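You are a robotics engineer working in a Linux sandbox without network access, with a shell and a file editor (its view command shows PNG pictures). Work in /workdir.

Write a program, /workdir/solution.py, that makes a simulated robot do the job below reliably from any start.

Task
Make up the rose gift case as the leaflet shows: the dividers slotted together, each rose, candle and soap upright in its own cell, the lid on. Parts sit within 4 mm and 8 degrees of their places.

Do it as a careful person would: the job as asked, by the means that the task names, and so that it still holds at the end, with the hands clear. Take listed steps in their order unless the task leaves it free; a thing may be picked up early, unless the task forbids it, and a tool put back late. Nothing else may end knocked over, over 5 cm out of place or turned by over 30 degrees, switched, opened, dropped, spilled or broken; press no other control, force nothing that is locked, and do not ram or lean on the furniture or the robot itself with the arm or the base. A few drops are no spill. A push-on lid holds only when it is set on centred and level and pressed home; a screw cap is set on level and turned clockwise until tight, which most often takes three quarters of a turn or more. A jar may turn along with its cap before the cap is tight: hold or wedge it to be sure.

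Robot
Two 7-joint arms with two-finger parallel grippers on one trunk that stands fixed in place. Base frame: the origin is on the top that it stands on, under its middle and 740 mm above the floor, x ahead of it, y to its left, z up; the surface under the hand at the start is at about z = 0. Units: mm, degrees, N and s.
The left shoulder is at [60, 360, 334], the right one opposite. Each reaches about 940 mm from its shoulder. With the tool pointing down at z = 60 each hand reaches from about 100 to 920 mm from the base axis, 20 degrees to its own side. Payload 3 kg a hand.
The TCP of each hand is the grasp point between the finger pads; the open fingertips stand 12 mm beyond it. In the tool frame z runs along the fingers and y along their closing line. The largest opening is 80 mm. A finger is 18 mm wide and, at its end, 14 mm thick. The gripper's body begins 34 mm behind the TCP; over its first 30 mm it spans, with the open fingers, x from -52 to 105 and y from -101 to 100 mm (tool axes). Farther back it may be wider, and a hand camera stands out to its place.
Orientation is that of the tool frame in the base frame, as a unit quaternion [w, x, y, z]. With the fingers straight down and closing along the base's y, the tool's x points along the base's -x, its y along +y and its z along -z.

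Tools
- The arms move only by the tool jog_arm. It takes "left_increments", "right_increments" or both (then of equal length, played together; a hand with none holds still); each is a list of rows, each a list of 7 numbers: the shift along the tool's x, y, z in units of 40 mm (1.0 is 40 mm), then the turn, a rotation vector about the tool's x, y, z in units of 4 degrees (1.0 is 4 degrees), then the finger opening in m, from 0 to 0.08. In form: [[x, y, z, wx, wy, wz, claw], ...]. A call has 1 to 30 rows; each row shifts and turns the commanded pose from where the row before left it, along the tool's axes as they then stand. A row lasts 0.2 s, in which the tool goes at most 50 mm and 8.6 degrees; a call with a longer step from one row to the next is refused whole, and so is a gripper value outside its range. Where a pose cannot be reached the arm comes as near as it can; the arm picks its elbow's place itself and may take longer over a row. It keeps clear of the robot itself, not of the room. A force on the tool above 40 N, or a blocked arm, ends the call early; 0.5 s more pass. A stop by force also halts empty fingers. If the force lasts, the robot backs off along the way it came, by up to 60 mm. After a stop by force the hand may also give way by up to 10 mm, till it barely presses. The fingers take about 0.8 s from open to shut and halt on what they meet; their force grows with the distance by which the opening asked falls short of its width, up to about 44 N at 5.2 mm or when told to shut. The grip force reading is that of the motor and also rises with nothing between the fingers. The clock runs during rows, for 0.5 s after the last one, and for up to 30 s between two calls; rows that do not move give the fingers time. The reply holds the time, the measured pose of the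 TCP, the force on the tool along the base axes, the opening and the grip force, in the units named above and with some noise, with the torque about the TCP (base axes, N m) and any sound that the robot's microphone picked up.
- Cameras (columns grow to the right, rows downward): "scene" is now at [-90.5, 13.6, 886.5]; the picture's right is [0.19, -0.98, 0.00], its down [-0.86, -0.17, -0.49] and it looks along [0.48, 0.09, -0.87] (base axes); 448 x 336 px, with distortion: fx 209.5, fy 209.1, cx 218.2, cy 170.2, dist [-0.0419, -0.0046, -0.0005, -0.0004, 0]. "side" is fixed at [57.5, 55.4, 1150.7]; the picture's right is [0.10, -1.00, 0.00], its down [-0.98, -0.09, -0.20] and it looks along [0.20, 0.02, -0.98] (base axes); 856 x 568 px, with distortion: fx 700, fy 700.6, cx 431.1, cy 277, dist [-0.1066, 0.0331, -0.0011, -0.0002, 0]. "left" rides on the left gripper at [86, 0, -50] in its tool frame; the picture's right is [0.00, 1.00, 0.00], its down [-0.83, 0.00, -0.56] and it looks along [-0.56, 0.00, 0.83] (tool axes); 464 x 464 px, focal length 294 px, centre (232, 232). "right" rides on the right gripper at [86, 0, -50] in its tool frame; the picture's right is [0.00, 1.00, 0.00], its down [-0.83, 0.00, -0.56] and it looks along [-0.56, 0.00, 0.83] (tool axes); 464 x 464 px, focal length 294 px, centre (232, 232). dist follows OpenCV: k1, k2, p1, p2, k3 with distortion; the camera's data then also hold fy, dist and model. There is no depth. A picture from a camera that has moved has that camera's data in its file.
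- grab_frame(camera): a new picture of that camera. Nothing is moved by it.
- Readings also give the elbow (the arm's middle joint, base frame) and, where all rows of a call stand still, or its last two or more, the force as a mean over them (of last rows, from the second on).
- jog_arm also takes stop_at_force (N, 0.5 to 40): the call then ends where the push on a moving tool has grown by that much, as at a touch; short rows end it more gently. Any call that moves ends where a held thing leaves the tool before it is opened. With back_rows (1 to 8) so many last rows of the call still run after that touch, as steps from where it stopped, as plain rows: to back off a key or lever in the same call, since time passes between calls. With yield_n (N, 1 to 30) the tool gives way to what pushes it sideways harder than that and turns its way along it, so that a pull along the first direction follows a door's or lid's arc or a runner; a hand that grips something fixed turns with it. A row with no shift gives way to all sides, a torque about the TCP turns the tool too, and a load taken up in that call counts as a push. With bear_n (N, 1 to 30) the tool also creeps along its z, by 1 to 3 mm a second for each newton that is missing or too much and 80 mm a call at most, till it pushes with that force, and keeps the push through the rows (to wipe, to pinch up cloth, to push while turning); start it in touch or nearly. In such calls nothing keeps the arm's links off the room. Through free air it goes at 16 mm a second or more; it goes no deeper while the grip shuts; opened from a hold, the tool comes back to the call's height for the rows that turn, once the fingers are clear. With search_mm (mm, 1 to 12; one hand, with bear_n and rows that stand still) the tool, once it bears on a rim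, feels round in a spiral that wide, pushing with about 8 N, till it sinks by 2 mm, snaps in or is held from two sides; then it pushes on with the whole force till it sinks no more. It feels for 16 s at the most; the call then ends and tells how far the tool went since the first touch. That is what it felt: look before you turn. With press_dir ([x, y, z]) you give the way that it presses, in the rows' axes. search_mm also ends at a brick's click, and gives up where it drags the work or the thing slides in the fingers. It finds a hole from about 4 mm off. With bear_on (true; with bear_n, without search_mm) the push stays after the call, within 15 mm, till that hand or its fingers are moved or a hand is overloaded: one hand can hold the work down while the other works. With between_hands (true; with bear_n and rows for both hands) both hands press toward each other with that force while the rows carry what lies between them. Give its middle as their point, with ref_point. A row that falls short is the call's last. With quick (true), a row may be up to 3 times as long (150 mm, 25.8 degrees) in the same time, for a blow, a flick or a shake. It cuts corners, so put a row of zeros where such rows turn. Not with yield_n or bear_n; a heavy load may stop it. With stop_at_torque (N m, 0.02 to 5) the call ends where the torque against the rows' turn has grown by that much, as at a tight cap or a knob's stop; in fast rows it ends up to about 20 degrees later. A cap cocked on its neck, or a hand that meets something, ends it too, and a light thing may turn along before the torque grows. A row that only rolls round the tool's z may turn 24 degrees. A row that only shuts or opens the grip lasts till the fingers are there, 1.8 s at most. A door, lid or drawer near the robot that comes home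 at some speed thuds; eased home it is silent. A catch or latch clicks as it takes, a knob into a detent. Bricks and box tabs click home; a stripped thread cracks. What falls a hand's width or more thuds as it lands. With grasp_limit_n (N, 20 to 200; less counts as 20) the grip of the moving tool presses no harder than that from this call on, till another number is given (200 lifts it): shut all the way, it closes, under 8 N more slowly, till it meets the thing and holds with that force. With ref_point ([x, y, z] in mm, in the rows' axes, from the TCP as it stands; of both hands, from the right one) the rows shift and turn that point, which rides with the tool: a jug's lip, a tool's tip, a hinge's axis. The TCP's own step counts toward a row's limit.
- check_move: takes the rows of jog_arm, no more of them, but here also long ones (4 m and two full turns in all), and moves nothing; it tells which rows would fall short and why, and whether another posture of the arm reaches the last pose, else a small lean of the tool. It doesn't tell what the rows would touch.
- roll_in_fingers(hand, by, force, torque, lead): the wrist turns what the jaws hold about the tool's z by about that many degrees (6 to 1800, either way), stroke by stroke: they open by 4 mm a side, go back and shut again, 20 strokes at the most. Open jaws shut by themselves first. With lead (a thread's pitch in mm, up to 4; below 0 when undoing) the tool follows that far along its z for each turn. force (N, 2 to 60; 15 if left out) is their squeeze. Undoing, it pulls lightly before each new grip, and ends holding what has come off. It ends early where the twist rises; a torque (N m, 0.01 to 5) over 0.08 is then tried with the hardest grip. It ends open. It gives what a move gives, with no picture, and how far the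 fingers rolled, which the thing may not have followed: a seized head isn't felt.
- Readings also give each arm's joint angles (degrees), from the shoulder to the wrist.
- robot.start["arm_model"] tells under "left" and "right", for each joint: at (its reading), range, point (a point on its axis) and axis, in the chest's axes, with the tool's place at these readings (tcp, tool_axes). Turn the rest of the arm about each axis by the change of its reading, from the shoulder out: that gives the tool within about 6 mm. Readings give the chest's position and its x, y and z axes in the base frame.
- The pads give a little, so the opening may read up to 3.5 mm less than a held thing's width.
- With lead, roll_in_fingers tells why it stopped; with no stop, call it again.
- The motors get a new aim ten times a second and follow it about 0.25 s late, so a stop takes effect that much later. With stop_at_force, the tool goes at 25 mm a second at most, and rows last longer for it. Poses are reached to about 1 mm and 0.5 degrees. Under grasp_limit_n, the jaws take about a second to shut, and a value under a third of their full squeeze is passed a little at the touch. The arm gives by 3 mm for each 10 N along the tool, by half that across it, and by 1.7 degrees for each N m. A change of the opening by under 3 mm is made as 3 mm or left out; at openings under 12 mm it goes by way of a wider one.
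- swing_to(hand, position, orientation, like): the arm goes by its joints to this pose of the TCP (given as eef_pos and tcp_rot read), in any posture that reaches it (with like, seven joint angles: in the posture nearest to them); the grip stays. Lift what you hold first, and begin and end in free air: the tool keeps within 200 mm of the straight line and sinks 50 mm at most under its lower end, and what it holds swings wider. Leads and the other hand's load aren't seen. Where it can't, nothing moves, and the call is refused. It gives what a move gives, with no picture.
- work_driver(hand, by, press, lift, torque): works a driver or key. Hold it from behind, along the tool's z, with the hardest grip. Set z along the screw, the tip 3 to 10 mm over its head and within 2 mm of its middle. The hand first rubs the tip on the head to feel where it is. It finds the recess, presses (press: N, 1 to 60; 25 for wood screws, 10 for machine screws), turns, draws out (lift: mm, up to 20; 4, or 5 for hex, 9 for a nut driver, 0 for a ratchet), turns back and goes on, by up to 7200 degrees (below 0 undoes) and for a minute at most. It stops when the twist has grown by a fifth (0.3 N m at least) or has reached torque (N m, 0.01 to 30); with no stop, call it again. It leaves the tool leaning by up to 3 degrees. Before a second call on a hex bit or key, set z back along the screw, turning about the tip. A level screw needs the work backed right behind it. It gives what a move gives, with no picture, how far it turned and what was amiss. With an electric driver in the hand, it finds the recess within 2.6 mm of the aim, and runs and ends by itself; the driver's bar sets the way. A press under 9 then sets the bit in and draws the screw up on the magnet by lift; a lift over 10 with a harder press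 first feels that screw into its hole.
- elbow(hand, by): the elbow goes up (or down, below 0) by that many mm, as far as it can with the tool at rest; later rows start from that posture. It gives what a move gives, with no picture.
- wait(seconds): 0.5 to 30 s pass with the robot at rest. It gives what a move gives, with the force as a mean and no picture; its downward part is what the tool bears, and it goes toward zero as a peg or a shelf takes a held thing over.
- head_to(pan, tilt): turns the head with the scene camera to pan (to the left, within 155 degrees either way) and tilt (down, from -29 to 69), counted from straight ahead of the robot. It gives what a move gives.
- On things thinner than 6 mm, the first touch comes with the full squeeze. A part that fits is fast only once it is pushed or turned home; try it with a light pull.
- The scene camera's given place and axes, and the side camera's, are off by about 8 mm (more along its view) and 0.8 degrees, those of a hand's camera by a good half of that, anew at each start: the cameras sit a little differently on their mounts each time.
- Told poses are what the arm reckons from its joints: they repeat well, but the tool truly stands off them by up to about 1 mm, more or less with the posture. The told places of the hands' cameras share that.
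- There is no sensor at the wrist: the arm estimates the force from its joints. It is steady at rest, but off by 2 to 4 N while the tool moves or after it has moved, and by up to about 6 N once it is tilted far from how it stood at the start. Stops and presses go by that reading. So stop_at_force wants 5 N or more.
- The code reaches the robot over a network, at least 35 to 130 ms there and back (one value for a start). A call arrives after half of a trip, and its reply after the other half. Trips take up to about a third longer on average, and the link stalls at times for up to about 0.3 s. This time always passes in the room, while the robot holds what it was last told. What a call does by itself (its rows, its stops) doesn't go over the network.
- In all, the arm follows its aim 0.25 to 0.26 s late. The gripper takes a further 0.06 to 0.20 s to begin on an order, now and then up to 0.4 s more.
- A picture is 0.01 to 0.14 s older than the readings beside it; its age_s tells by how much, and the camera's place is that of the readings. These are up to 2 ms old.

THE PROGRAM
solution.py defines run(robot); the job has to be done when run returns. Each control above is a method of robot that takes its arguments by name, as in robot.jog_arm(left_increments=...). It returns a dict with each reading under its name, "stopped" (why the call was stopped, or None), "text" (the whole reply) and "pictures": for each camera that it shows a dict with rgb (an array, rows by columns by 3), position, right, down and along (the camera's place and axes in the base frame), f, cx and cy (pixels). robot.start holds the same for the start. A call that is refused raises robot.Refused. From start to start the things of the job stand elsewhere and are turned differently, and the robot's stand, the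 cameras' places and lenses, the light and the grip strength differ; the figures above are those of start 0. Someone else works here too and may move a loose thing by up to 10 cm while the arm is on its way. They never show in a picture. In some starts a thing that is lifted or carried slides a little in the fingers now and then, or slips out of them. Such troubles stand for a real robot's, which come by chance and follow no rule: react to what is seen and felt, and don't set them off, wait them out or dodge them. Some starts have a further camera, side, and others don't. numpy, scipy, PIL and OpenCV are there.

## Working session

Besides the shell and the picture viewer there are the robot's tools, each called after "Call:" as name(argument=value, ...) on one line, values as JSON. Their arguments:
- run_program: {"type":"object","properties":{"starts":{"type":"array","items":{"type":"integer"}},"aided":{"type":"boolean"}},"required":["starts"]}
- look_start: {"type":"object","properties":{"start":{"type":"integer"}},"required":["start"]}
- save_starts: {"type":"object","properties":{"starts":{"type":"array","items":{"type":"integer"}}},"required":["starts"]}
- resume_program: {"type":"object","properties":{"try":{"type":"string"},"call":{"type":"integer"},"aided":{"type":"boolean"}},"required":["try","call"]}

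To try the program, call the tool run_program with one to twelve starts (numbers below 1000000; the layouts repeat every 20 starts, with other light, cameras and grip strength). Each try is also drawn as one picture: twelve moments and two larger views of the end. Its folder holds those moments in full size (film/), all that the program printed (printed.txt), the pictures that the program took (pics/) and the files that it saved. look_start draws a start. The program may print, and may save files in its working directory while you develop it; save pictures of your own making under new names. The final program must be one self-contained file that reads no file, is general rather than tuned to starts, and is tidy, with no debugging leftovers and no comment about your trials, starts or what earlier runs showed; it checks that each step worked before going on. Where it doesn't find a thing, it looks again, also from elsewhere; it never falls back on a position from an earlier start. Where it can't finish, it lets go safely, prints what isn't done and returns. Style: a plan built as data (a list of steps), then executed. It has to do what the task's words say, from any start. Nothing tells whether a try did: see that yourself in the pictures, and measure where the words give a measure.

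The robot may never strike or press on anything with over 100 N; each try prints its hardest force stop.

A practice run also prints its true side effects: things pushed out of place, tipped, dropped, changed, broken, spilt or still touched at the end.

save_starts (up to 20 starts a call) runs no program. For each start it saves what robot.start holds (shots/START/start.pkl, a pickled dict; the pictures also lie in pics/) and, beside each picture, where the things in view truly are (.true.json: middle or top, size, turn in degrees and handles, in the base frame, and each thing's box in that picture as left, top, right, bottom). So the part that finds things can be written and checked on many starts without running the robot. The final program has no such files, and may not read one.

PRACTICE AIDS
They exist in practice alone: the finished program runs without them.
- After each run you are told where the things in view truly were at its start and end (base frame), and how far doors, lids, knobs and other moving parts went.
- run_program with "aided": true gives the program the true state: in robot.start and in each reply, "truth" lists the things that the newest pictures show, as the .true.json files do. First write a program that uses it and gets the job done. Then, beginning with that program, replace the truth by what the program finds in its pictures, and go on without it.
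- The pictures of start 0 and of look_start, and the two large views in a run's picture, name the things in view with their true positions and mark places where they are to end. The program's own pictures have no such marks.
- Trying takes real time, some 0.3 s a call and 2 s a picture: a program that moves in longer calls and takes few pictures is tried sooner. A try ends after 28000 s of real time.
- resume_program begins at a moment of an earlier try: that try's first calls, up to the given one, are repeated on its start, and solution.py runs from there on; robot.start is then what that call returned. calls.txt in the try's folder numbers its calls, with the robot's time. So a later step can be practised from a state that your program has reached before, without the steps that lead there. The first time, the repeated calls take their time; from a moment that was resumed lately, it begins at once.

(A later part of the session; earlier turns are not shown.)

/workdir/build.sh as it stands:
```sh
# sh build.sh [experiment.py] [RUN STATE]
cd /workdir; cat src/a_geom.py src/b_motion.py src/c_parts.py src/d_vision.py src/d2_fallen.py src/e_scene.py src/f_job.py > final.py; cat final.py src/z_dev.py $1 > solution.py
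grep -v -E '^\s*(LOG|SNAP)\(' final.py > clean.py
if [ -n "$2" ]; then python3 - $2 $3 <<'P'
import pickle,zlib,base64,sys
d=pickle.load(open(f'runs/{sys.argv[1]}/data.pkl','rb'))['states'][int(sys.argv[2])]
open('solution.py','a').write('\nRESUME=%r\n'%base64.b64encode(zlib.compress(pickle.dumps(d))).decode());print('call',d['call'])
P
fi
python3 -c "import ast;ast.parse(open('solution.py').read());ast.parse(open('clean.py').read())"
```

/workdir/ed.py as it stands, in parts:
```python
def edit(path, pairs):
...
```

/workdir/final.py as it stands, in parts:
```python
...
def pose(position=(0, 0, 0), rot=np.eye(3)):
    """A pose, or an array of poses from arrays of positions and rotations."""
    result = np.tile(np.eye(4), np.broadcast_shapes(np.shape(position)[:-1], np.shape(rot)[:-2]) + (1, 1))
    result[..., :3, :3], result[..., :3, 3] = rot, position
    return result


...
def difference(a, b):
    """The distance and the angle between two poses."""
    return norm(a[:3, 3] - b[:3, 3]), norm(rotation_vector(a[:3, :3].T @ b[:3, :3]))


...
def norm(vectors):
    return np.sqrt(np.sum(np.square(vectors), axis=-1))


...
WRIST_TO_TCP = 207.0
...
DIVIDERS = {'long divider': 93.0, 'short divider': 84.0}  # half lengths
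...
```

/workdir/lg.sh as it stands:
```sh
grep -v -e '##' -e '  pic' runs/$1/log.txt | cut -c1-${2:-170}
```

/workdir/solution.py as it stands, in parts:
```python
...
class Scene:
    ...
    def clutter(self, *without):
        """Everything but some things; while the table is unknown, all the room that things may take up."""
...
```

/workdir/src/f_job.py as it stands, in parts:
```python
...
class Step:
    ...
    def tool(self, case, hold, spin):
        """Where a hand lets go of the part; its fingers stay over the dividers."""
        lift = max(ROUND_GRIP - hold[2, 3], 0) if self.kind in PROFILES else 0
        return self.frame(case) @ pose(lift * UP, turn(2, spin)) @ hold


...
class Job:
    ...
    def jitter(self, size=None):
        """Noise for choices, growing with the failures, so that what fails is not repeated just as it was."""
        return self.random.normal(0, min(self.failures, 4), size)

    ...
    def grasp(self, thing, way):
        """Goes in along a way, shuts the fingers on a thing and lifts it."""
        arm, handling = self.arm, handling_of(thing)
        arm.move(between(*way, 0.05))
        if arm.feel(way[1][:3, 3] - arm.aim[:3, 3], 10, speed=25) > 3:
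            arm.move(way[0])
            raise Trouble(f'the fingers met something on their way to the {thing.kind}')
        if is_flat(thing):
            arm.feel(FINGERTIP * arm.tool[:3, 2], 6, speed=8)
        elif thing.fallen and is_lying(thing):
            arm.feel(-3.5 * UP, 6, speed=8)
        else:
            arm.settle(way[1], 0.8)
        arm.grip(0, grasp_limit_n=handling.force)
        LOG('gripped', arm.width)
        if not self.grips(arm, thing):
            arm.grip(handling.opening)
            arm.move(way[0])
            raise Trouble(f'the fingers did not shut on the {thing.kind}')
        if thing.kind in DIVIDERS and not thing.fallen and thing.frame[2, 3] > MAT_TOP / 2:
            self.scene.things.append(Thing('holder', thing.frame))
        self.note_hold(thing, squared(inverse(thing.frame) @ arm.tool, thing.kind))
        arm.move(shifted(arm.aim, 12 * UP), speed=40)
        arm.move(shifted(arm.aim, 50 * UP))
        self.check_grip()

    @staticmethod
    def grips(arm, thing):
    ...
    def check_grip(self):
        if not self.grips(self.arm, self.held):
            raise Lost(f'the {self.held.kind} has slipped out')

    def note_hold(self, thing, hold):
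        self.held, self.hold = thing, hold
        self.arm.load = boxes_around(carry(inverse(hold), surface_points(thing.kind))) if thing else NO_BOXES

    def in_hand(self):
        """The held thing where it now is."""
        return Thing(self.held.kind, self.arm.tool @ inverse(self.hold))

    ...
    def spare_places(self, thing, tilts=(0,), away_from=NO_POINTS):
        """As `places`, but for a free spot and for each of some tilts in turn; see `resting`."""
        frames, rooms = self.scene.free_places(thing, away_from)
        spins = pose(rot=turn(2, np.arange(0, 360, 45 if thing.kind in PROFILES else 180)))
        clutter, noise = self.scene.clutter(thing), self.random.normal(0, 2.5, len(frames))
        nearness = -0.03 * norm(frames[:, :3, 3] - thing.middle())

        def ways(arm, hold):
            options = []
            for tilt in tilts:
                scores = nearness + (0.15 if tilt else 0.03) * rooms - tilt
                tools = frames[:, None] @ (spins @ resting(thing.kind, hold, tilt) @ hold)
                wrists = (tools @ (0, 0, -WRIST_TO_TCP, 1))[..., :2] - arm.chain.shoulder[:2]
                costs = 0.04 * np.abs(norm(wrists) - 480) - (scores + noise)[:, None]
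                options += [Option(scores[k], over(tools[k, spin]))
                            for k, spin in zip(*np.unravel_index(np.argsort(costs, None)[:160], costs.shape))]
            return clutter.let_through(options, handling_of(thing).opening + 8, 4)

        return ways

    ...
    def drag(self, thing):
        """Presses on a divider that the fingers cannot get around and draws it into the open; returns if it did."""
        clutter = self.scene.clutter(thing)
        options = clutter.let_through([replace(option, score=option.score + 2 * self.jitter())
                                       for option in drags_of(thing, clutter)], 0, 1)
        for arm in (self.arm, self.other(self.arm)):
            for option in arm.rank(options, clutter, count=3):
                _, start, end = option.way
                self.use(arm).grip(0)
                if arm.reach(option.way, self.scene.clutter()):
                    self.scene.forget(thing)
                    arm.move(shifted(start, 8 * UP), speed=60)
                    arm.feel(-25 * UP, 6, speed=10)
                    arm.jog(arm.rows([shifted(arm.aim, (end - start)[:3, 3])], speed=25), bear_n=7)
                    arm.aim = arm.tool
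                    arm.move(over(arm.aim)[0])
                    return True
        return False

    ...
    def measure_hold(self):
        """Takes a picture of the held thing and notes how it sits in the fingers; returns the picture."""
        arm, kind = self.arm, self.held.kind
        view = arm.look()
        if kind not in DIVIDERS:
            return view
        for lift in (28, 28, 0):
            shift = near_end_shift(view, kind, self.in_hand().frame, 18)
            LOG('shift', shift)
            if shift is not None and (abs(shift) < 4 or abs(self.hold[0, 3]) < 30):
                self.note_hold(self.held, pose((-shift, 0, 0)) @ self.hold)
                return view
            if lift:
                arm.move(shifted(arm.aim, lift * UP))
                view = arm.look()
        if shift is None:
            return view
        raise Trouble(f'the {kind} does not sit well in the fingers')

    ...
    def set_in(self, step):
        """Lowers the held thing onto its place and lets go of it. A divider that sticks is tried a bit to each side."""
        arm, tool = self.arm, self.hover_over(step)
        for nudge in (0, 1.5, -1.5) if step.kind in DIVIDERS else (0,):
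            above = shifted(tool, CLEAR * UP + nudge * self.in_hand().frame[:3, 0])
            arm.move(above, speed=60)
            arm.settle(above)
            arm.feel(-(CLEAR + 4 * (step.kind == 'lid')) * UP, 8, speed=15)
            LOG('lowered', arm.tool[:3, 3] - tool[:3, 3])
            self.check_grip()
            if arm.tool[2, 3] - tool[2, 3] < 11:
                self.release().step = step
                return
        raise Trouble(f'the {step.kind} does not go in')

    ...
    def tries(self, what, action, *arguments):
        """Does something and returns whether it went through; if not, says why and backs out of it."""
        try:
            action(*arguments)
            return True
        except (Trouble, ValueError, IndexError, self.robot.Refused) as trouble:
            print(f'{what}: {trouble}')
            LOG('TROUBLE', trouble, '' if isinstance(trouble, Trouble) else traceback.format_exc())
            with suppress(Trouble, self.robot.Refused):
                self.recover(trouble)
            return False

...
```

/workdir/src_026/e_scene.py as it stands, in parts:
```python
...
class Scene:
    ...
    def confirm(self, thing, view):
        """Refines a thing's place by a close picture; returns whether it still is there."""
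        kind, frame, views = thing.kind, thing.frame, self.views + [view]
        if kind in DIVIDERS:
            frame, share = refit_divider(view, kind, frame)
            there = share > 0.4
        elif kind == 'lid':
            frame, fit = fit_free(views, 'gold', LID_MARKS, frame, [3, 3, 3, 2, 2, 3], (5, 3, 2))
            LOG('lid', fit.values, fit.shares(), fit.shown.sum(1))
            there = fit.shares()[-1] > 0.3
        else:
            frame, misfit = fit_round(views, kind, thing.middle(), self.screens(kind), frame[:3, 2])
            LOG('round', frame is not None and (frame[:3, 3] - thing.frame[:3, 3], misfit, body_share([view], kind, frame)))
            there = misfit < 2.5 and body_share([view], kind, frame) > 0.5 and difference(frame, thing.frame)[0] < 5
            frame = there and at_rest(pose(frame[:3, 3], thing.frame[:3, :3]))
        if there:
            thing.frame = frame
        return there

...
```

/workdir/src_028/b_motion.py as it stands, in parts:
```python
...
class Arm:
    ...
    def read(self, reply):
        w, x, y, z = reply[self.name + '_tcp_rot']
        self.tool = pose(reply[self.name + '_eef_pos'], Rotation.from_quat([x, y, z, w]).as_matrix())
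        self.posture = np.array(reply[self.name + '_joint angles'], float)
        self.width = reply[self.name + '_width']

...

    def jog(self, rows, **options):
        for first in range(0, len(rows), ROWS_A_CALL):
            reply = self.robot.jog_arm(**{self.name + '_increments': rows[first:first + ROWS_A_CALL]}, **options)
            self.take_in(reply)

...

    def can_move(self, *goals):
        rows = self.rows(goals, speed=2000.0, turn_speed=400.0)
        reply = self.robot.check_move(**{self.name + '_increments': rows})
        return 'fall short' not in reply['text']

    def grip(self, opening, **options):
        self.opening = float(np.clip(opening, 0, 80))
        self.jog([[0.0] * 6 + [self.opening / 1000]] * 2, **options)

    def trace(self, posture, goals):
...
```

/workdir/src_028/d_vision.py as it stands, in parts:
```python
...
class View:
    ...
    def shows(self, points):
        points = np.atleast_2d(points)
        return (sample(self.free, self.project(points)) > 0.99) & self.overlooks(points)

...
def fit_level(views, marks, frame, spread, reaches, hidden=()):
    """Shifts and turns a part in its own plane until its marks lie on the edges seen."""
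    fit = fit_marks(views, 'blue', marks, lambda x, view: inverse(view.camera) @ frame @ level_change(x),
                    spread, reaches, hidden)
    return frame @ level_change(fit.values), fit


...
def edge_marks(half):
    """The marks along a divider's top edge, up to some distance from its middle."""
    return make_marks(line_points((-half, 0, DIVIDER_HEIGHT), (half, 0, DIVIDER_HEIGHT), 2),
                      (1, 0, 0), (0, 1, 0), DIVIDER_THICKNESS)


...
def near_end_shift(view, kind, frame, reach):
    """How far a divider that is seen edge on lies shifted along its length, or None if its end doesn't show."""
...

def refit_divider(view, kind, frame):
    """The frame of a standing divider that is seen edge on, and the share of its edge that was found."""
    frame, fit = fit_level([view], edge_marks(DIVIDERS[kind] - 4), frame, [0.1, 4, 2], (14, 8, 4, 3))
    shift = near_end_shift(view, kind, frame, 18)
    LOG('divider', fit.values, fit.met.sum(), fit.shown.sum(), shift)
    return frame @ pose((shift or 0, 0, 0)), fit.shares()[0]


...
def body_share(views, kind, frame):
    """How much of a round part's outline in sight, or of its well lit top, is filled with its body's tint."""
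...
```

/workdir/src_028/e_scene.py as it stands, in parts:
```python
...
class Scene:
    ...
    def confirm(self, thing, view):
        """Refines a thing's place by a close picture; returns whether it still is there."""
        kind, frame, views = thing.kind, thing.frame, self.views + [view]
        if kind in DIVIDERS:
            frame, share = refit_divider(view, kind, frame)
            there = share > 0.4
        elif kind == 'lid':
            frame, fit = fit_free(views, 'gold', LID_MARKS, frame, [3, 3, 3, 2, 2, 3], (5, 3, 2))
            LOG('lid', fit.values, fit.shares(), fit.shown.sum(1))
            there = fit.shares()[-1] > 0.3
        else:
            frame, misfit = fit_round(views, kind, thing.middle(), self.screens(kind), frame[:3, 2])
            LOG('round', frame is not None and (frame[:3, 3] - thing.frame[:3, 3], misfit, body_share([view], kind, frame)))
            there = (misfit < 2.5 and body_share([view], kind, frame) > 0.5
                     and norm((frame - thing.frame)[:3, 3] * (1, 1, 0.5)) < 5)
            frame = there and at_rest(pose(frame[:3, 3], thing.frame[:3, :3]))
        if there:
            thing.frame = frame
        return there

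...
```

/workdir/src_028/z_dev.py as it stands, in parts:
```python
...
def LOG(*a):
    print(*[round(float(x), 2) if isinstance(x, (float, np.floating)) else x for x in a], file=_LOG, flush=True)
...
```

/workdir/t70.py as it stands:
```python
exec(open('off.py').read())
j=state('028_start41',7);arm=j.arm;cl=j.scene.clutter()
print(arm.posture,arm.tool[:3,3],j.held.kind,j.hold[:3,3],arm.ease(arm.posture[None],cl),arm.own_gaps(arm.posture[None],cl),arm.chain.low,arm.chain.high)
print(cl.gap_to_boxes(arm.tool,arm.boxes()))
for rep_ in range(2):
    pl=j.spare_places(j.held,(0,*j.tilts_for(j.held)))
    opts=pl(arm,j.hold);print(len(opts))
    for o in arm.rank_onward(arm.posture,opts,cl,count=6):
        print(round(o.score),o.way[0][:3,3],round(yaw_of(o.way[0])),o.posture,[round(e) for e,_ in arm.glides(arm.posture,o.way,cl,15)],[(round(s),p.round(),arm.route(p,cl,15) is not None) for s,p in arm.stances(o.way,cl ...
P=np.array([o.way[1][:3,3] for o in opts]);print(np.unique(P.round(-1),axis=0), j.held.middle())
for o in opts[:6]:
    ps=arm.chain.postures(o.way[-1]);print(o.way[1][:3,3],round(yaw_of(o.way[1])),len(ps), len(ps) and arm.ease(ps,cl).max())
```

```bash
cd /workdir && cat > ends.py <<'E'
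# each line: start; case x y yaw; long, short, long, short (x y yaw); 9 rounds (x y); lid (x y yaw)
import sys,numpy as np
worst=[]
for l in open(sys.argv[1]):
    if not l.strip(): continue
    p=[np.array(s.split(),float) for s in l.split(';')];c=p[1];a=np.radians(c[2]);R=np.array([[np.cos(a),-np.sin(a)],[np.sin(a),np.cos(a)]])
    loc=lambda q:(q[:2]-c[:2])@R
    d=[np.hypot(*(np.abs(loc(q))-w)) for q,w in zip(p[2:6],[(0,27.5),(30.5,0)]*2)]
    ang=[abs((q[2]-c[2]-o+90)%180-90) for q,o in zip(p[2:6]+[p[15]],(0,90,0,90,0))]
    cells=[tuple(np.round(loc(q)/[61,55]).astype(int)) for q in p[6:15]]
    r=[np.hypot(*(loc(q)-np.multiply(k,[61,55]))) for q,k in zip(p[6:15],cells)]
    kinds=[tuple(np.abs(k)) for k in cells]
    ok=kinds==[(1,0)]*2+[(1,1)]*4+[(0,1)]*2+[(0,0)] and len(set(cells))==9
    print(int(p[0][0]),'cells ok' if ok else 'CELLS WRONG','div',np.round(d,1),'rounds',np.round(r,1),'lid %.1f'%np.hypot(*loc(p[15])),'turn',max(ang));worst.append(max(d+r))
print(max(worst))
E
cat > v/e028.txt <<'E'
40;346 92 98;374 96 -82;350 62 -172;319 88 -83;342 123 -172;356 32;337 153;410 38;284 143;394 159;301 25;291 84;401 99;346 90;347 93 98
41;378 68 -90;406 68 -90;379 38 0;351 68 -90;379 99 0;378 8;378 129;432 129;323 7;323 130;433 8;434 70;324 67;378 67;379 67 -90
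42;382 -26 -170;387 -52 -170;352 -31 -80;377 1 -170;412 -21 -80;322 -37;442 -16;331 -91;433 41;453 -69;313 19;391 -80;373 28;382 -28;383 -25 -170
43;309 -58 -61;285 -71 -61;324 -84 29;333 -44 119;294 -31 30;278 -4;338 -111;387 -84;232 -31;328 23;290 -139;260 -84;357 -31;308 -58;309 -58 -61
44;351 -18 163;359 8 163;380 -27 73;342 -44 -17;322 -9 -107;409 -38;294 0;307 53;425 17;277 -53;393 -89;336 -70;367 34;351 -19;351 -18 163
45;356 -122 144;373 -100 -36;381 -141 54;340 -145 -36;331 -104 -126;307 -86;406 -158;339 -44;275 -130;373 -203;437 -114;388 -78;324 -168;357 -124;356 -123 144
46;313 51 -4;316 78 -4;283 53 -94;312 24 -4;344 48 -94;374 46;254 55;377 102;247 0;257 110;370 -7;309 -5;318 106;312 50;313 50 -4
47;389 -7 6;392 -35 -174;359 -11 96;387 20 -174;420 -4 -84;329 -14;450 -1;324 42;444 55;455 -54;336 -68;384 47;396 -62;388 -7;389 -7 -174
48;371 -70 1;370 -43 -179;340 -71 91;371 -98 -179;402 -69 -89;310 -72;432 -69;309 -16;312 -125;430 -13;432 -124;369 -15;372 -125;369 -70;371 -69 1
49;312 38 82;339 34 -98;308 7 172;285 41 -98;316 68 172;305 -24;320 97;248 -16;265 105;374 90;358 -30;366 31;258 46;311 38;312 37 -98
50;317 53 90;344 53 -91;316 23 0;289 54 89;317 84 180;316 -9;317 115;371 -8;372 112;262 -8;263 115;262 53;371 53;316 53;317 53 -90
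51;348 12 114;373 24 114;360 -15 -156;323 1 114;335 40 24;371 -44;322 66;423 -23;272 46;374 89;322 -67;297 -10;397 33;348 13;347 12 -66
E
python3 ends.py v/e028.txt
for s in 40 43 44 45 46 49 50; do echo "--- $s"; sh lg.sh 028_start$s 150 | grep -B9 -A0 TROUBLE | grep -v -e choose -e state; done
```

```text
40 cells ok div [0.8 0.3 0.3 0.8] rounds [1.6 0.8 1.6 2.  2.3 1.4 0.6 0.8 2. ] lid 1.4 turn 1.0
41 cells ok div [0.5 1.1 0.5 1.1] rounds [1.  0.  1.  0.  1.  1.  2.2 1.4 1. ] lid 1.4 turn 0.0
42 cells ok div [1.1 0.3 0.2 0.3] rounds [0.4 0.6 0.5 2.3 1.5 1.6 0.6 0.6 2. ] lid 1.4 turn 0.0
43 cells ok div [0.3 0.7 0.7 0.4] rounds [1.6 0.7 0.8 0.7 1.1 1.1 1.1 0.4 1. ] lid 0.0 turn 1.0
44 cells ok div [0.3 0.2 1.  0.2] rounds [2.2 1.3 1.8 0.5 0.5 0.6 1.2 0.6 1. ] lid 0.0 turn 0.0
45 cells ok div [0.9 1.1 0.8 0.3] rounds [0.4 0.7 2.4 0.9 0.6 0.9 0.6 1.5 2.2] lid 1.0 turn 0.0
46 cells ok div [1.2 0.4 1.  1. ] rounds [0.8 1.9 0.8 1.4 1.  1.1 1.1 1.2 1.4] lid 1.0 turn 0.0
47 cells ok div [0.7 0.9 0.9 0.7] rounds [0.9 0.5 1.6 0.9 1.4 1.9 1.  1.3 1. ] lid 0.0 turn 0.0
48 cells ok div [0.7 0.7 0.7 0.7] rounds [0.9 0.1 0.1 1.5 1.4 1.  1.  0.  2. ] lid 1.0 turn 0.0
49 cells ok div [0.3 0.8 0.9 0.3] rounds [2.2 1.5 1.6 1.5 1.2 0.1 0.8 0.6 1. ] lid 1.0 turn 0.0
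50 cells ok div [0.5 1.1 1.1 0.5] rounds [1.4 1.  1.  2.  0.  1.4 0.  1.  1. ] lid 0.0 turn 1.0
51 cells ok div [0.8 1.  0.2 0.6] rounds [1.8 2.1 1.6 1.1 1.2 1.1 0.8 1.9 1. ] lid 1.0 turn 0.0
2.350936600816921
--- 40
hold right white rose [ 515.4 -378.3   20. ] [ 0.  0. 39.] 180.0 -60.0 [  -4.4   11.2    1.9  146.    -1.    22.8 -121.6]
round (array([-0.6,  0.1, -0.3]), np.float64(1.111475696303957), np.float32(0.9539885))
gripped 39.5
case [-0.7 -0.4 -0.3 -0.2  0.1  0.1] 0.84
lowered [-0.2 -0.3 -0.7]
case [ 0.6  0.7 -0.8  0.  -0.1 -0.1] 0.87
in cell white rose [-3.2 -0.4] 0.33 0.98
offset 3.22
TROUBLE the white rose is off its place 
--
hold right red rose [ 411.5 -184.4   28. ] [ 0.  0. 39.] 180.0 -150.0 [ 22.1   2.4   4.3 157.5  -0.5  20.1  -3.1]
round (array([-0.1,  0.6,  0.1]), np.float64(1.109201256590583), np.float32(0.98735744))
gripped 39.9
case [-0.8  0.3 -0.1  0.  -0.   0.2] 0.81
lowered [-1.4 -0.4  0.4]
case [ 0.  -0.7  0.1 -0.  -0.  -0.1] 0.78
in cell red rose [-1.6  2.4] 0.7 0.9
offset 2.88
TROUBLE the red rose is off its place 
--- 43
in cell candle [0.4 0.8] 0.91 1.0
offset 0.89
===== soap at (0, 1)
found [('red rose', 305.0, -501.0, 28.0, 0), ('red rose', 394.0, -471.0, 28.0, 0), ('red rose', 393.0, -393.0, 28.0, 0), ('red rose', 391.0, -315.0, 2
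hold left soap [ 457.6 -334.1   28. ] [ 0.   0.  33.5] 180.0 120.0 [62.3 68.6 -4.7 43.   4.7 68.5 -1.2]
round (array([0.2, 0.3, 0.6]), np.float64(0.6625006699301323), np.float32(0.9985334))
gripped 0.0
TROUBLE the fingers did not shut on the soap 
--- 44
hold right soap [ 524.9 -410.7   25.3] [ 0.  0. 35.] 170.0 -0.0 [ 22.   17.6 -24.7 135.8  -1.6  36.8  31.6]
round (array([-0.2,  0.4, -0.7]), np.float64(0.5699636310284415), np.float32(0.99276316))
gripped 39.6
case [ 0.4 -0.1 -0.1  0.   0.  -0.1] 0.75
lowered [-0.8  1.   0. ]
case [ 0.   0.1 -0.2  0.   0.  -0. ] 0.79
in cell soap [3.2 0. ] 0.73 1.0
offset 3.2
TROUBLE the soap is off its place 
--
hold left red rose [ 310.7 -355.9   28. ] [ 0.  0. 39.] 180.0 60.0 [ 58.5  55.5  18.4  68.9 -17.8  58.3 -41.2]
round (array([-0.2, -0.1,  0.2]), np.float64(0.8818669657791602), np.float32(0.9968675))
gripped 39.2
case [-0.  -0.3  0.1  0.   0.   0.3] 0.68
lowered [ 0.7 -0.6  0.1]
case [-0.  -0.1  0.  -0.   0.  -0.1] 0.8
in cell red rose [-0.8  2.4] 0.69 0.94
offset 2.53
TROUBLE the red rose is off its place 
--- 45
case [ 0.4 -0.4 -0.7  0.   0.   0.1] 0.86
in cell white rose [-1.2  0.4] 0.3 0.99
offset 1.26
===== red rose at (1, 1)
found [('red rose', 420.0, -408.0, 28.0, 0), ('red rose', 392.0, -534.0, 28.0, 0), ('red rose', 479.0, -587.0, 22.0, 78), ('red rose', 402.0, -352.0, 
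hold left red rose [ 402.2 -352.3   28. ] [ 0.  0. 39.] 180.0 120.0 [64.9 63.2 -1.  52.   1.  64.8  4. ]
round (array([0.2, 0.3, 0.4]), np.float64(0.6843738520726026), np.float32(0.9897593))
TROUBLE the fingers met something on their way to the red rose 
--- 46
in cell red rose [1.6 0. ] 0.69 0.9
offset 1.6
===== red rose at (1, -1)
found [('red rose', 344.0, -321.0, 28.0, 0), ('red rose', 400.0, -305.0, 28.0, 0), ('red rose', 427.0, -243.0, 28.0, 0)]
hold right red rose [ 426.9 -242.6   28. ] [ 0.  0. 39.] 180.0 -150.0 [ 15.4   1.5   2.3 158.9  -0.2  19.6 -12.2]
round (array([0. , 0.1, 0.8]), np.float64(0.5582808773720664), np.float32(0.9908801))
gripped 0.0
TROUBLE the fingers did not shut on the red rose 
--- 49
hold right soap [ 438.1 -142.1   20. ] [ 0.   0.  33.5] 180.0 180.0 [ 31.4   9.9  -1.3 149.5   0.6  20.6  29.5]
round (array([ 0.2, -2.7,  5. ]), np.float64(1.1228281957023905), np.float32(0.92713416))
gripped 41.3
case [ 0.1 -0.4 -0.2 -0.   0.  -0.3] 0.73
lowered [ 0.4 -0.   3. ]
case [-0.7 -0.4 -0.2 -0.1 -0.   0. ] 0.83
in cell soap [-5.2 -4.4] 0.75 1.0
offset 6.81
TROUBLE the soap is off its place 
===== soap at (0, 1)
hold right soap [261.   38.8  25.5] [ 0.  0. 39.] 180.0 117.66 [ 53.6   9.4   9.  147.7  -3.7  23.1  45.9]
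gripped 39.8
TROUBLE the right arm stopped in row 4 (right hand): the held thing left the tool; the commanded pose is now the measured one 
--- 50
hold left candle [ 281.4 -360.2   25.4] [ 0.   0.  40.5] 170.0 -15.0 [  62.5   72.8   36.5   40.7  -45.6   85.4 -137.2]
hold left candle [ 281.4 -360.2   25.4] [ 0.   0.  40.5] 170.0 90.0 [ 63.3  79.   37.5  27.1 -35.9  90.  -38.7]
round (array([-0.8,  0.6, -0.1]), np.float64(1.1016209929404297), np.float32(0.96966964))
gripped 36.5
case [ 2.1  0.8  0.   0.  -0.  -0.1] 0.81
lowered [ 0.3 -0.1  0.1]
case [-1.5 -0.8 -0.6  0.   0.   0.1] 0.87
in cell candle [3.6 1.6] 0.83 1.0
offset 3.94
TROUBLE the candle is off its place 
```

```bash
cd /workdir && python3 - <<'P'
exec(open('ed.py').read())
edit('src/e_scene.py', [
("""            there = (misfit < 2.5 and body_share([view], kind, frame) > 0.5
                     and norm((frame - thing.frame)[:3, 3] * (1, 1, 0.5)) < 5)
""", """            there = misfit < 2.5 and body_share([view], kind, frame) > 0.5 and difference(frame, thing.frame)[0] < 5
""")])
edit('src/d_vision.py', [
("def refit_divider(view, kind, frame):", '''def side_shift(view, kind, frame):
    """How far a divider that is seen edge on lies shifted to its side; 0 if too little of its top edge shows."""
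    fit = fit_level([view], edge_marks(DIVIDERS[kind] - 4), frame, [0.1, 4, 0.01], (8, 4, 3))[1]
    LOG('side', fit.values[1], fit.met.sum())
    return fit.values[1] if fit.met.sum() > 7 else 0.0


def refit_divider(view, kind, frame):''')])
edit('src/b_motion.py', [
("    def can_move(self, *goals):", '''    def feel_around(self, radius, force):
        """Bears down on what the tool has touched and feels around for a place where it sinks."""
        with suppress(Stopped):
            self.jog(self.still_rows(), bear_n=force, search_mm=radius, press_dir=(-self.tool[2, :3]).tolist())
        self.aim = self.tool

    def can_move(self, *goals):'''),
("""        self.jog([[0.0] * 6 + [self.opening / 1000]] * 2, **options)
""", """        self.jog(self.still_rows(), **options)
"""),
("    def jog(self, rows, **options):", """    def still_rows(self):
        return [[0.0] * 6 + [self.opening / 1000]] * 2

    def jog(self, rows, **options):"""),
])
edit('src/f_job.py', [
("""                wrists = (tools @ (0, 0, -WRIST_TO_TCP, 1))[..., :2] - arm.chain.shoulder[:2]
                costs = 0.04 * np.abs(norm(wrists) - 480) - (scores + noise)[:, None]
""", """                spans = norm((tools @ (0, 0, -WRIST_TO_TCP, 1))[..., :2] - arm.chain.shoulder[:2])
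                costs = 0.04 * np.abs(spans - 480) + 0.3 * (spans - 700).clip(0) - (scores + noise)[:, None]
"""),
("""            shift = near_end_shift(view, kind, self.in_hand().frame, 18)
""", """            self.note_hold(self.held, pose((0, -side_shift(view, kind, self.in_hand().frame), 0)) @ self.hold)
            shift = near_end_shift(view, kind, self.in_hand().frame, 18)
"""),
("""        \"\"\"Lowers the held thing onto its place and lets go of it. A divider that sticks is tried a bit to each side.\"\"\"
""", """        \"\"\"Lowers the held thing onto its place and lets go of it. A divider that sticks is felt into its grooves.\"\"\"
"""),
("""            self.check_grip()
            if arm.tool[2, 3] - tool[2, 3] < 11:
""", """            if step.kind in DIVIDERS and arm.tool[2, 3] - tool[2, 3] > 6:
                arm.feel_around(3, 8)
                LOG('felt around', arm.tool[:3, 3] - tool[:3, 3])
            self.check_grip()
            if arm.tool[2, 3] - tool[2, 3] < 11:
"""),
])
P
sh build.sh; python3 lint.py; python3 t70.py 2>&1 | head -18 | cut -c1-200; grep -n "def measure_hold" -A22 src/f_job.py
```

```text
once: ['__str__']
attrs never read: {'gray'}
unused in lid_holds {'thing'}
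unused in ways {'arm'}
2512 lines
[  15.7    1.5   22.8  152.8   -0.5   26.  -140.6] [386.5  98.1 130.7] short divider [10.79  0.   23.5 ] [38.8] [38.8] [-164.  -99. -164.    6. -164.  -33. -209.] [164.  99. 164. 174. 164. 179. 119.]
30.0
99
-17 [279.21 224.91  83.5 ] -180 [  -4.06   13.98   44.18  152.06  150.53  -20.16 -112.31] [] [(19, array([  -4.,   14.,   44.,  152.,  151.,  -20., -112.]), True), (11, array([-20.,  19.,  64., 155., 
-25 [304.21 224.91  83.5 ] -180 [ -10.66   17.92   49.2   149.14  143.28  -23.05 -107.93] [] [(11, array([ -11.,   18.,   49.,  149.,  143.,  -23., -108.]), True), (4, array([  57.,   16.,  -35.,  147
-26 [300.79 225.09  83.5 ] 0 [ -1.47  15.7   37.94 148.04 153.42 -21.67  60.87] [] [(10, array([ -1.,  16.,  38., 148., 153., -22.,  61.]), True), (10, array([  67.,   17.,  -47.,  149., -146.,  -23.,
-28 [329.21 224.91  83.5 ] -180 [  -1.73   18.36   35.44  143.45  152.8   -23.69 -122.01] [] [(8, array([  -2.,   18.,   35.,  143.,  153.,  -24., -122.]), True), (5, array([  53.,   18.,  -33.,  143.
-30 [325.79 225.09  83.5 ] 0 [ -1.9   18.18  35.76 143.87 153.11 -23.62  57.91] [] [(6, array([ -2.,  18.,  36., 144., 153., -24.,  58.]), True), (1, array([  63.,   20.,  -45.,  145., -145.,  -25.,  
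-32 [300.79 600.09  83.5 ] 0 [ 44.12  15.86 -76.37 162.81  49.72  20.31 100.85] [] [(14, array([ 44.,  16., -76., 163.,  50.,  20., 101.]), True)]
102
-17 [279.21 224.91  83.5 ] -180 [  -4.06   13.98   44.18  152.06  150.53  -20.16 -112.31] [] [(19, array([  -4.,   14.,   44.,  152.,  151.,  -20., -112.]), True), (11, array([-20.,  19.,  64., 155., 
-25 [304.21 224.91  83.5 ] -180 [ -10.66   17.92   49.2   149.14  143.28  -23.05 -107.93] [] [(11, array([ -11.,   18.,   49.,  149.,  143.,  -23., -108.]), True), (4, array([  57.,   16.,  -35.,  147
-26 [300.79 225.09  83.5 ] 0 [ -1.47  15.7   37.94 148.04 153.42 -21.67  60.87] [] [(10, array([ -1.,  16.,  38., 148., 153., -22.,  61.]), True), (10, array([  67.,   17.,  -47.,  149., -146.,  -23.,
-28 [329.21 224.91  83.5 ] -180 [  -1.73   18.36   35.44  143.45  152.8   -23.69 -122.01] [] [(8, array([  -2.,   18.,   35.,  143.,  153.,  -24., -122.]), True), (5, array([  53.,   18.,  -33.,  143.
-30 [325.79 225.09  83.5 ] 0 [ -1.9   18.18  35.76 143.87 153.11 -23.62  57.91] [] [(6, array([ -2.,  18.,  36., 144., 153., -24.,  58.]), True), (1, array([  63.,   20.,  -45.,  145., -145.,  -25.,  
-36 [300.79 575.09  83.5 ] 0 [-139.63   22.62   81.75  164.06  -62.24   25.59 -178.31] [] [(9, array([-140.,   23.,   82.,  164.,  -62.,   26., -178.]), True), (5, array([  40.,  -23.,  -98.,  164.,  
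[[280. 220.  20.]
 [280. 570.  20.]
562:    def measure_hold(self):
563-        """Takes a picture of the held thing and notes how it sits in the fingers; returns the picture."""
564-        arm, kind = self.arm, self.held.kind
565-        view = arm.look()
566-        if kind not in DIVIDERS:
567-            return view
568-        for lift in (28, 28, 0):
569-            self.note_hold(self.held, pose((0, -side_shift(view, kind, self.in_hand().frame), 0)) @ self.hold)
570-            shift = near_end_shift(view, kind, self.in_hand().frame, 18)
571-            LOG('shift', shift)
572-            if shift is not None and (abs(shift) < 4 or abs(self.hold[0, 3]) < 30):
573-                self.note_hold(self.held, pose((-shift, 0, 0)) @ self.hold)
574-                return view
575-            if lift:
576-                arm.move(shifted(arm.aim, lift * UP))
577-                view = arm.look()
578-        if shift is None:
579-            return view
580-        raise Trouble(f'the {kind} does not sit well in the fingers')
581-
582-    def hover_over(self, step):
583-        """Brings the held thing over its place and measures both anew; returns the tool's pose at that place."""
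584-        scene, arm = self.scene, self.arm
```

```bash
cd /workdir && python3 - <<'P'
exec(open('ed.py').read())
edit('src/f_job.py', [
("""        clutter, noise = self.scene.clutter(thing), self.random.normal(0, 2.5, len(frames))
""", """        clutter = self.scene.clutter(thing)
        noise = self.random.normal(0, 2.5, len(frames)) + 2 * self.jitter(len(frames))
"""),
("except (Trouble, ValueError, IndexError, self.robot.Refused) as trouble:", "except Exception as trouble:"),
])
P
sh build.sh; python3 lint.py; rm -rf src_030; cp -r src src_030; tail -3 solution.py | cut -c1-100
```

```text
once: ['__str__']
attrs never read: {'gray'}
unused in lid_holds {'thing'}
unused in ways {'arm'}
2513 lines
        for d in _DATA:
            p = dict(d['pic']); p['rgb'] = cv2.imencode('.png', np.asarray(p['rgb']))[1]; d['pic'] =
        pickle.dump(dict(data=_DATA, states=_STATES, start={k: v for k, v in spy.start.items() if k 
```

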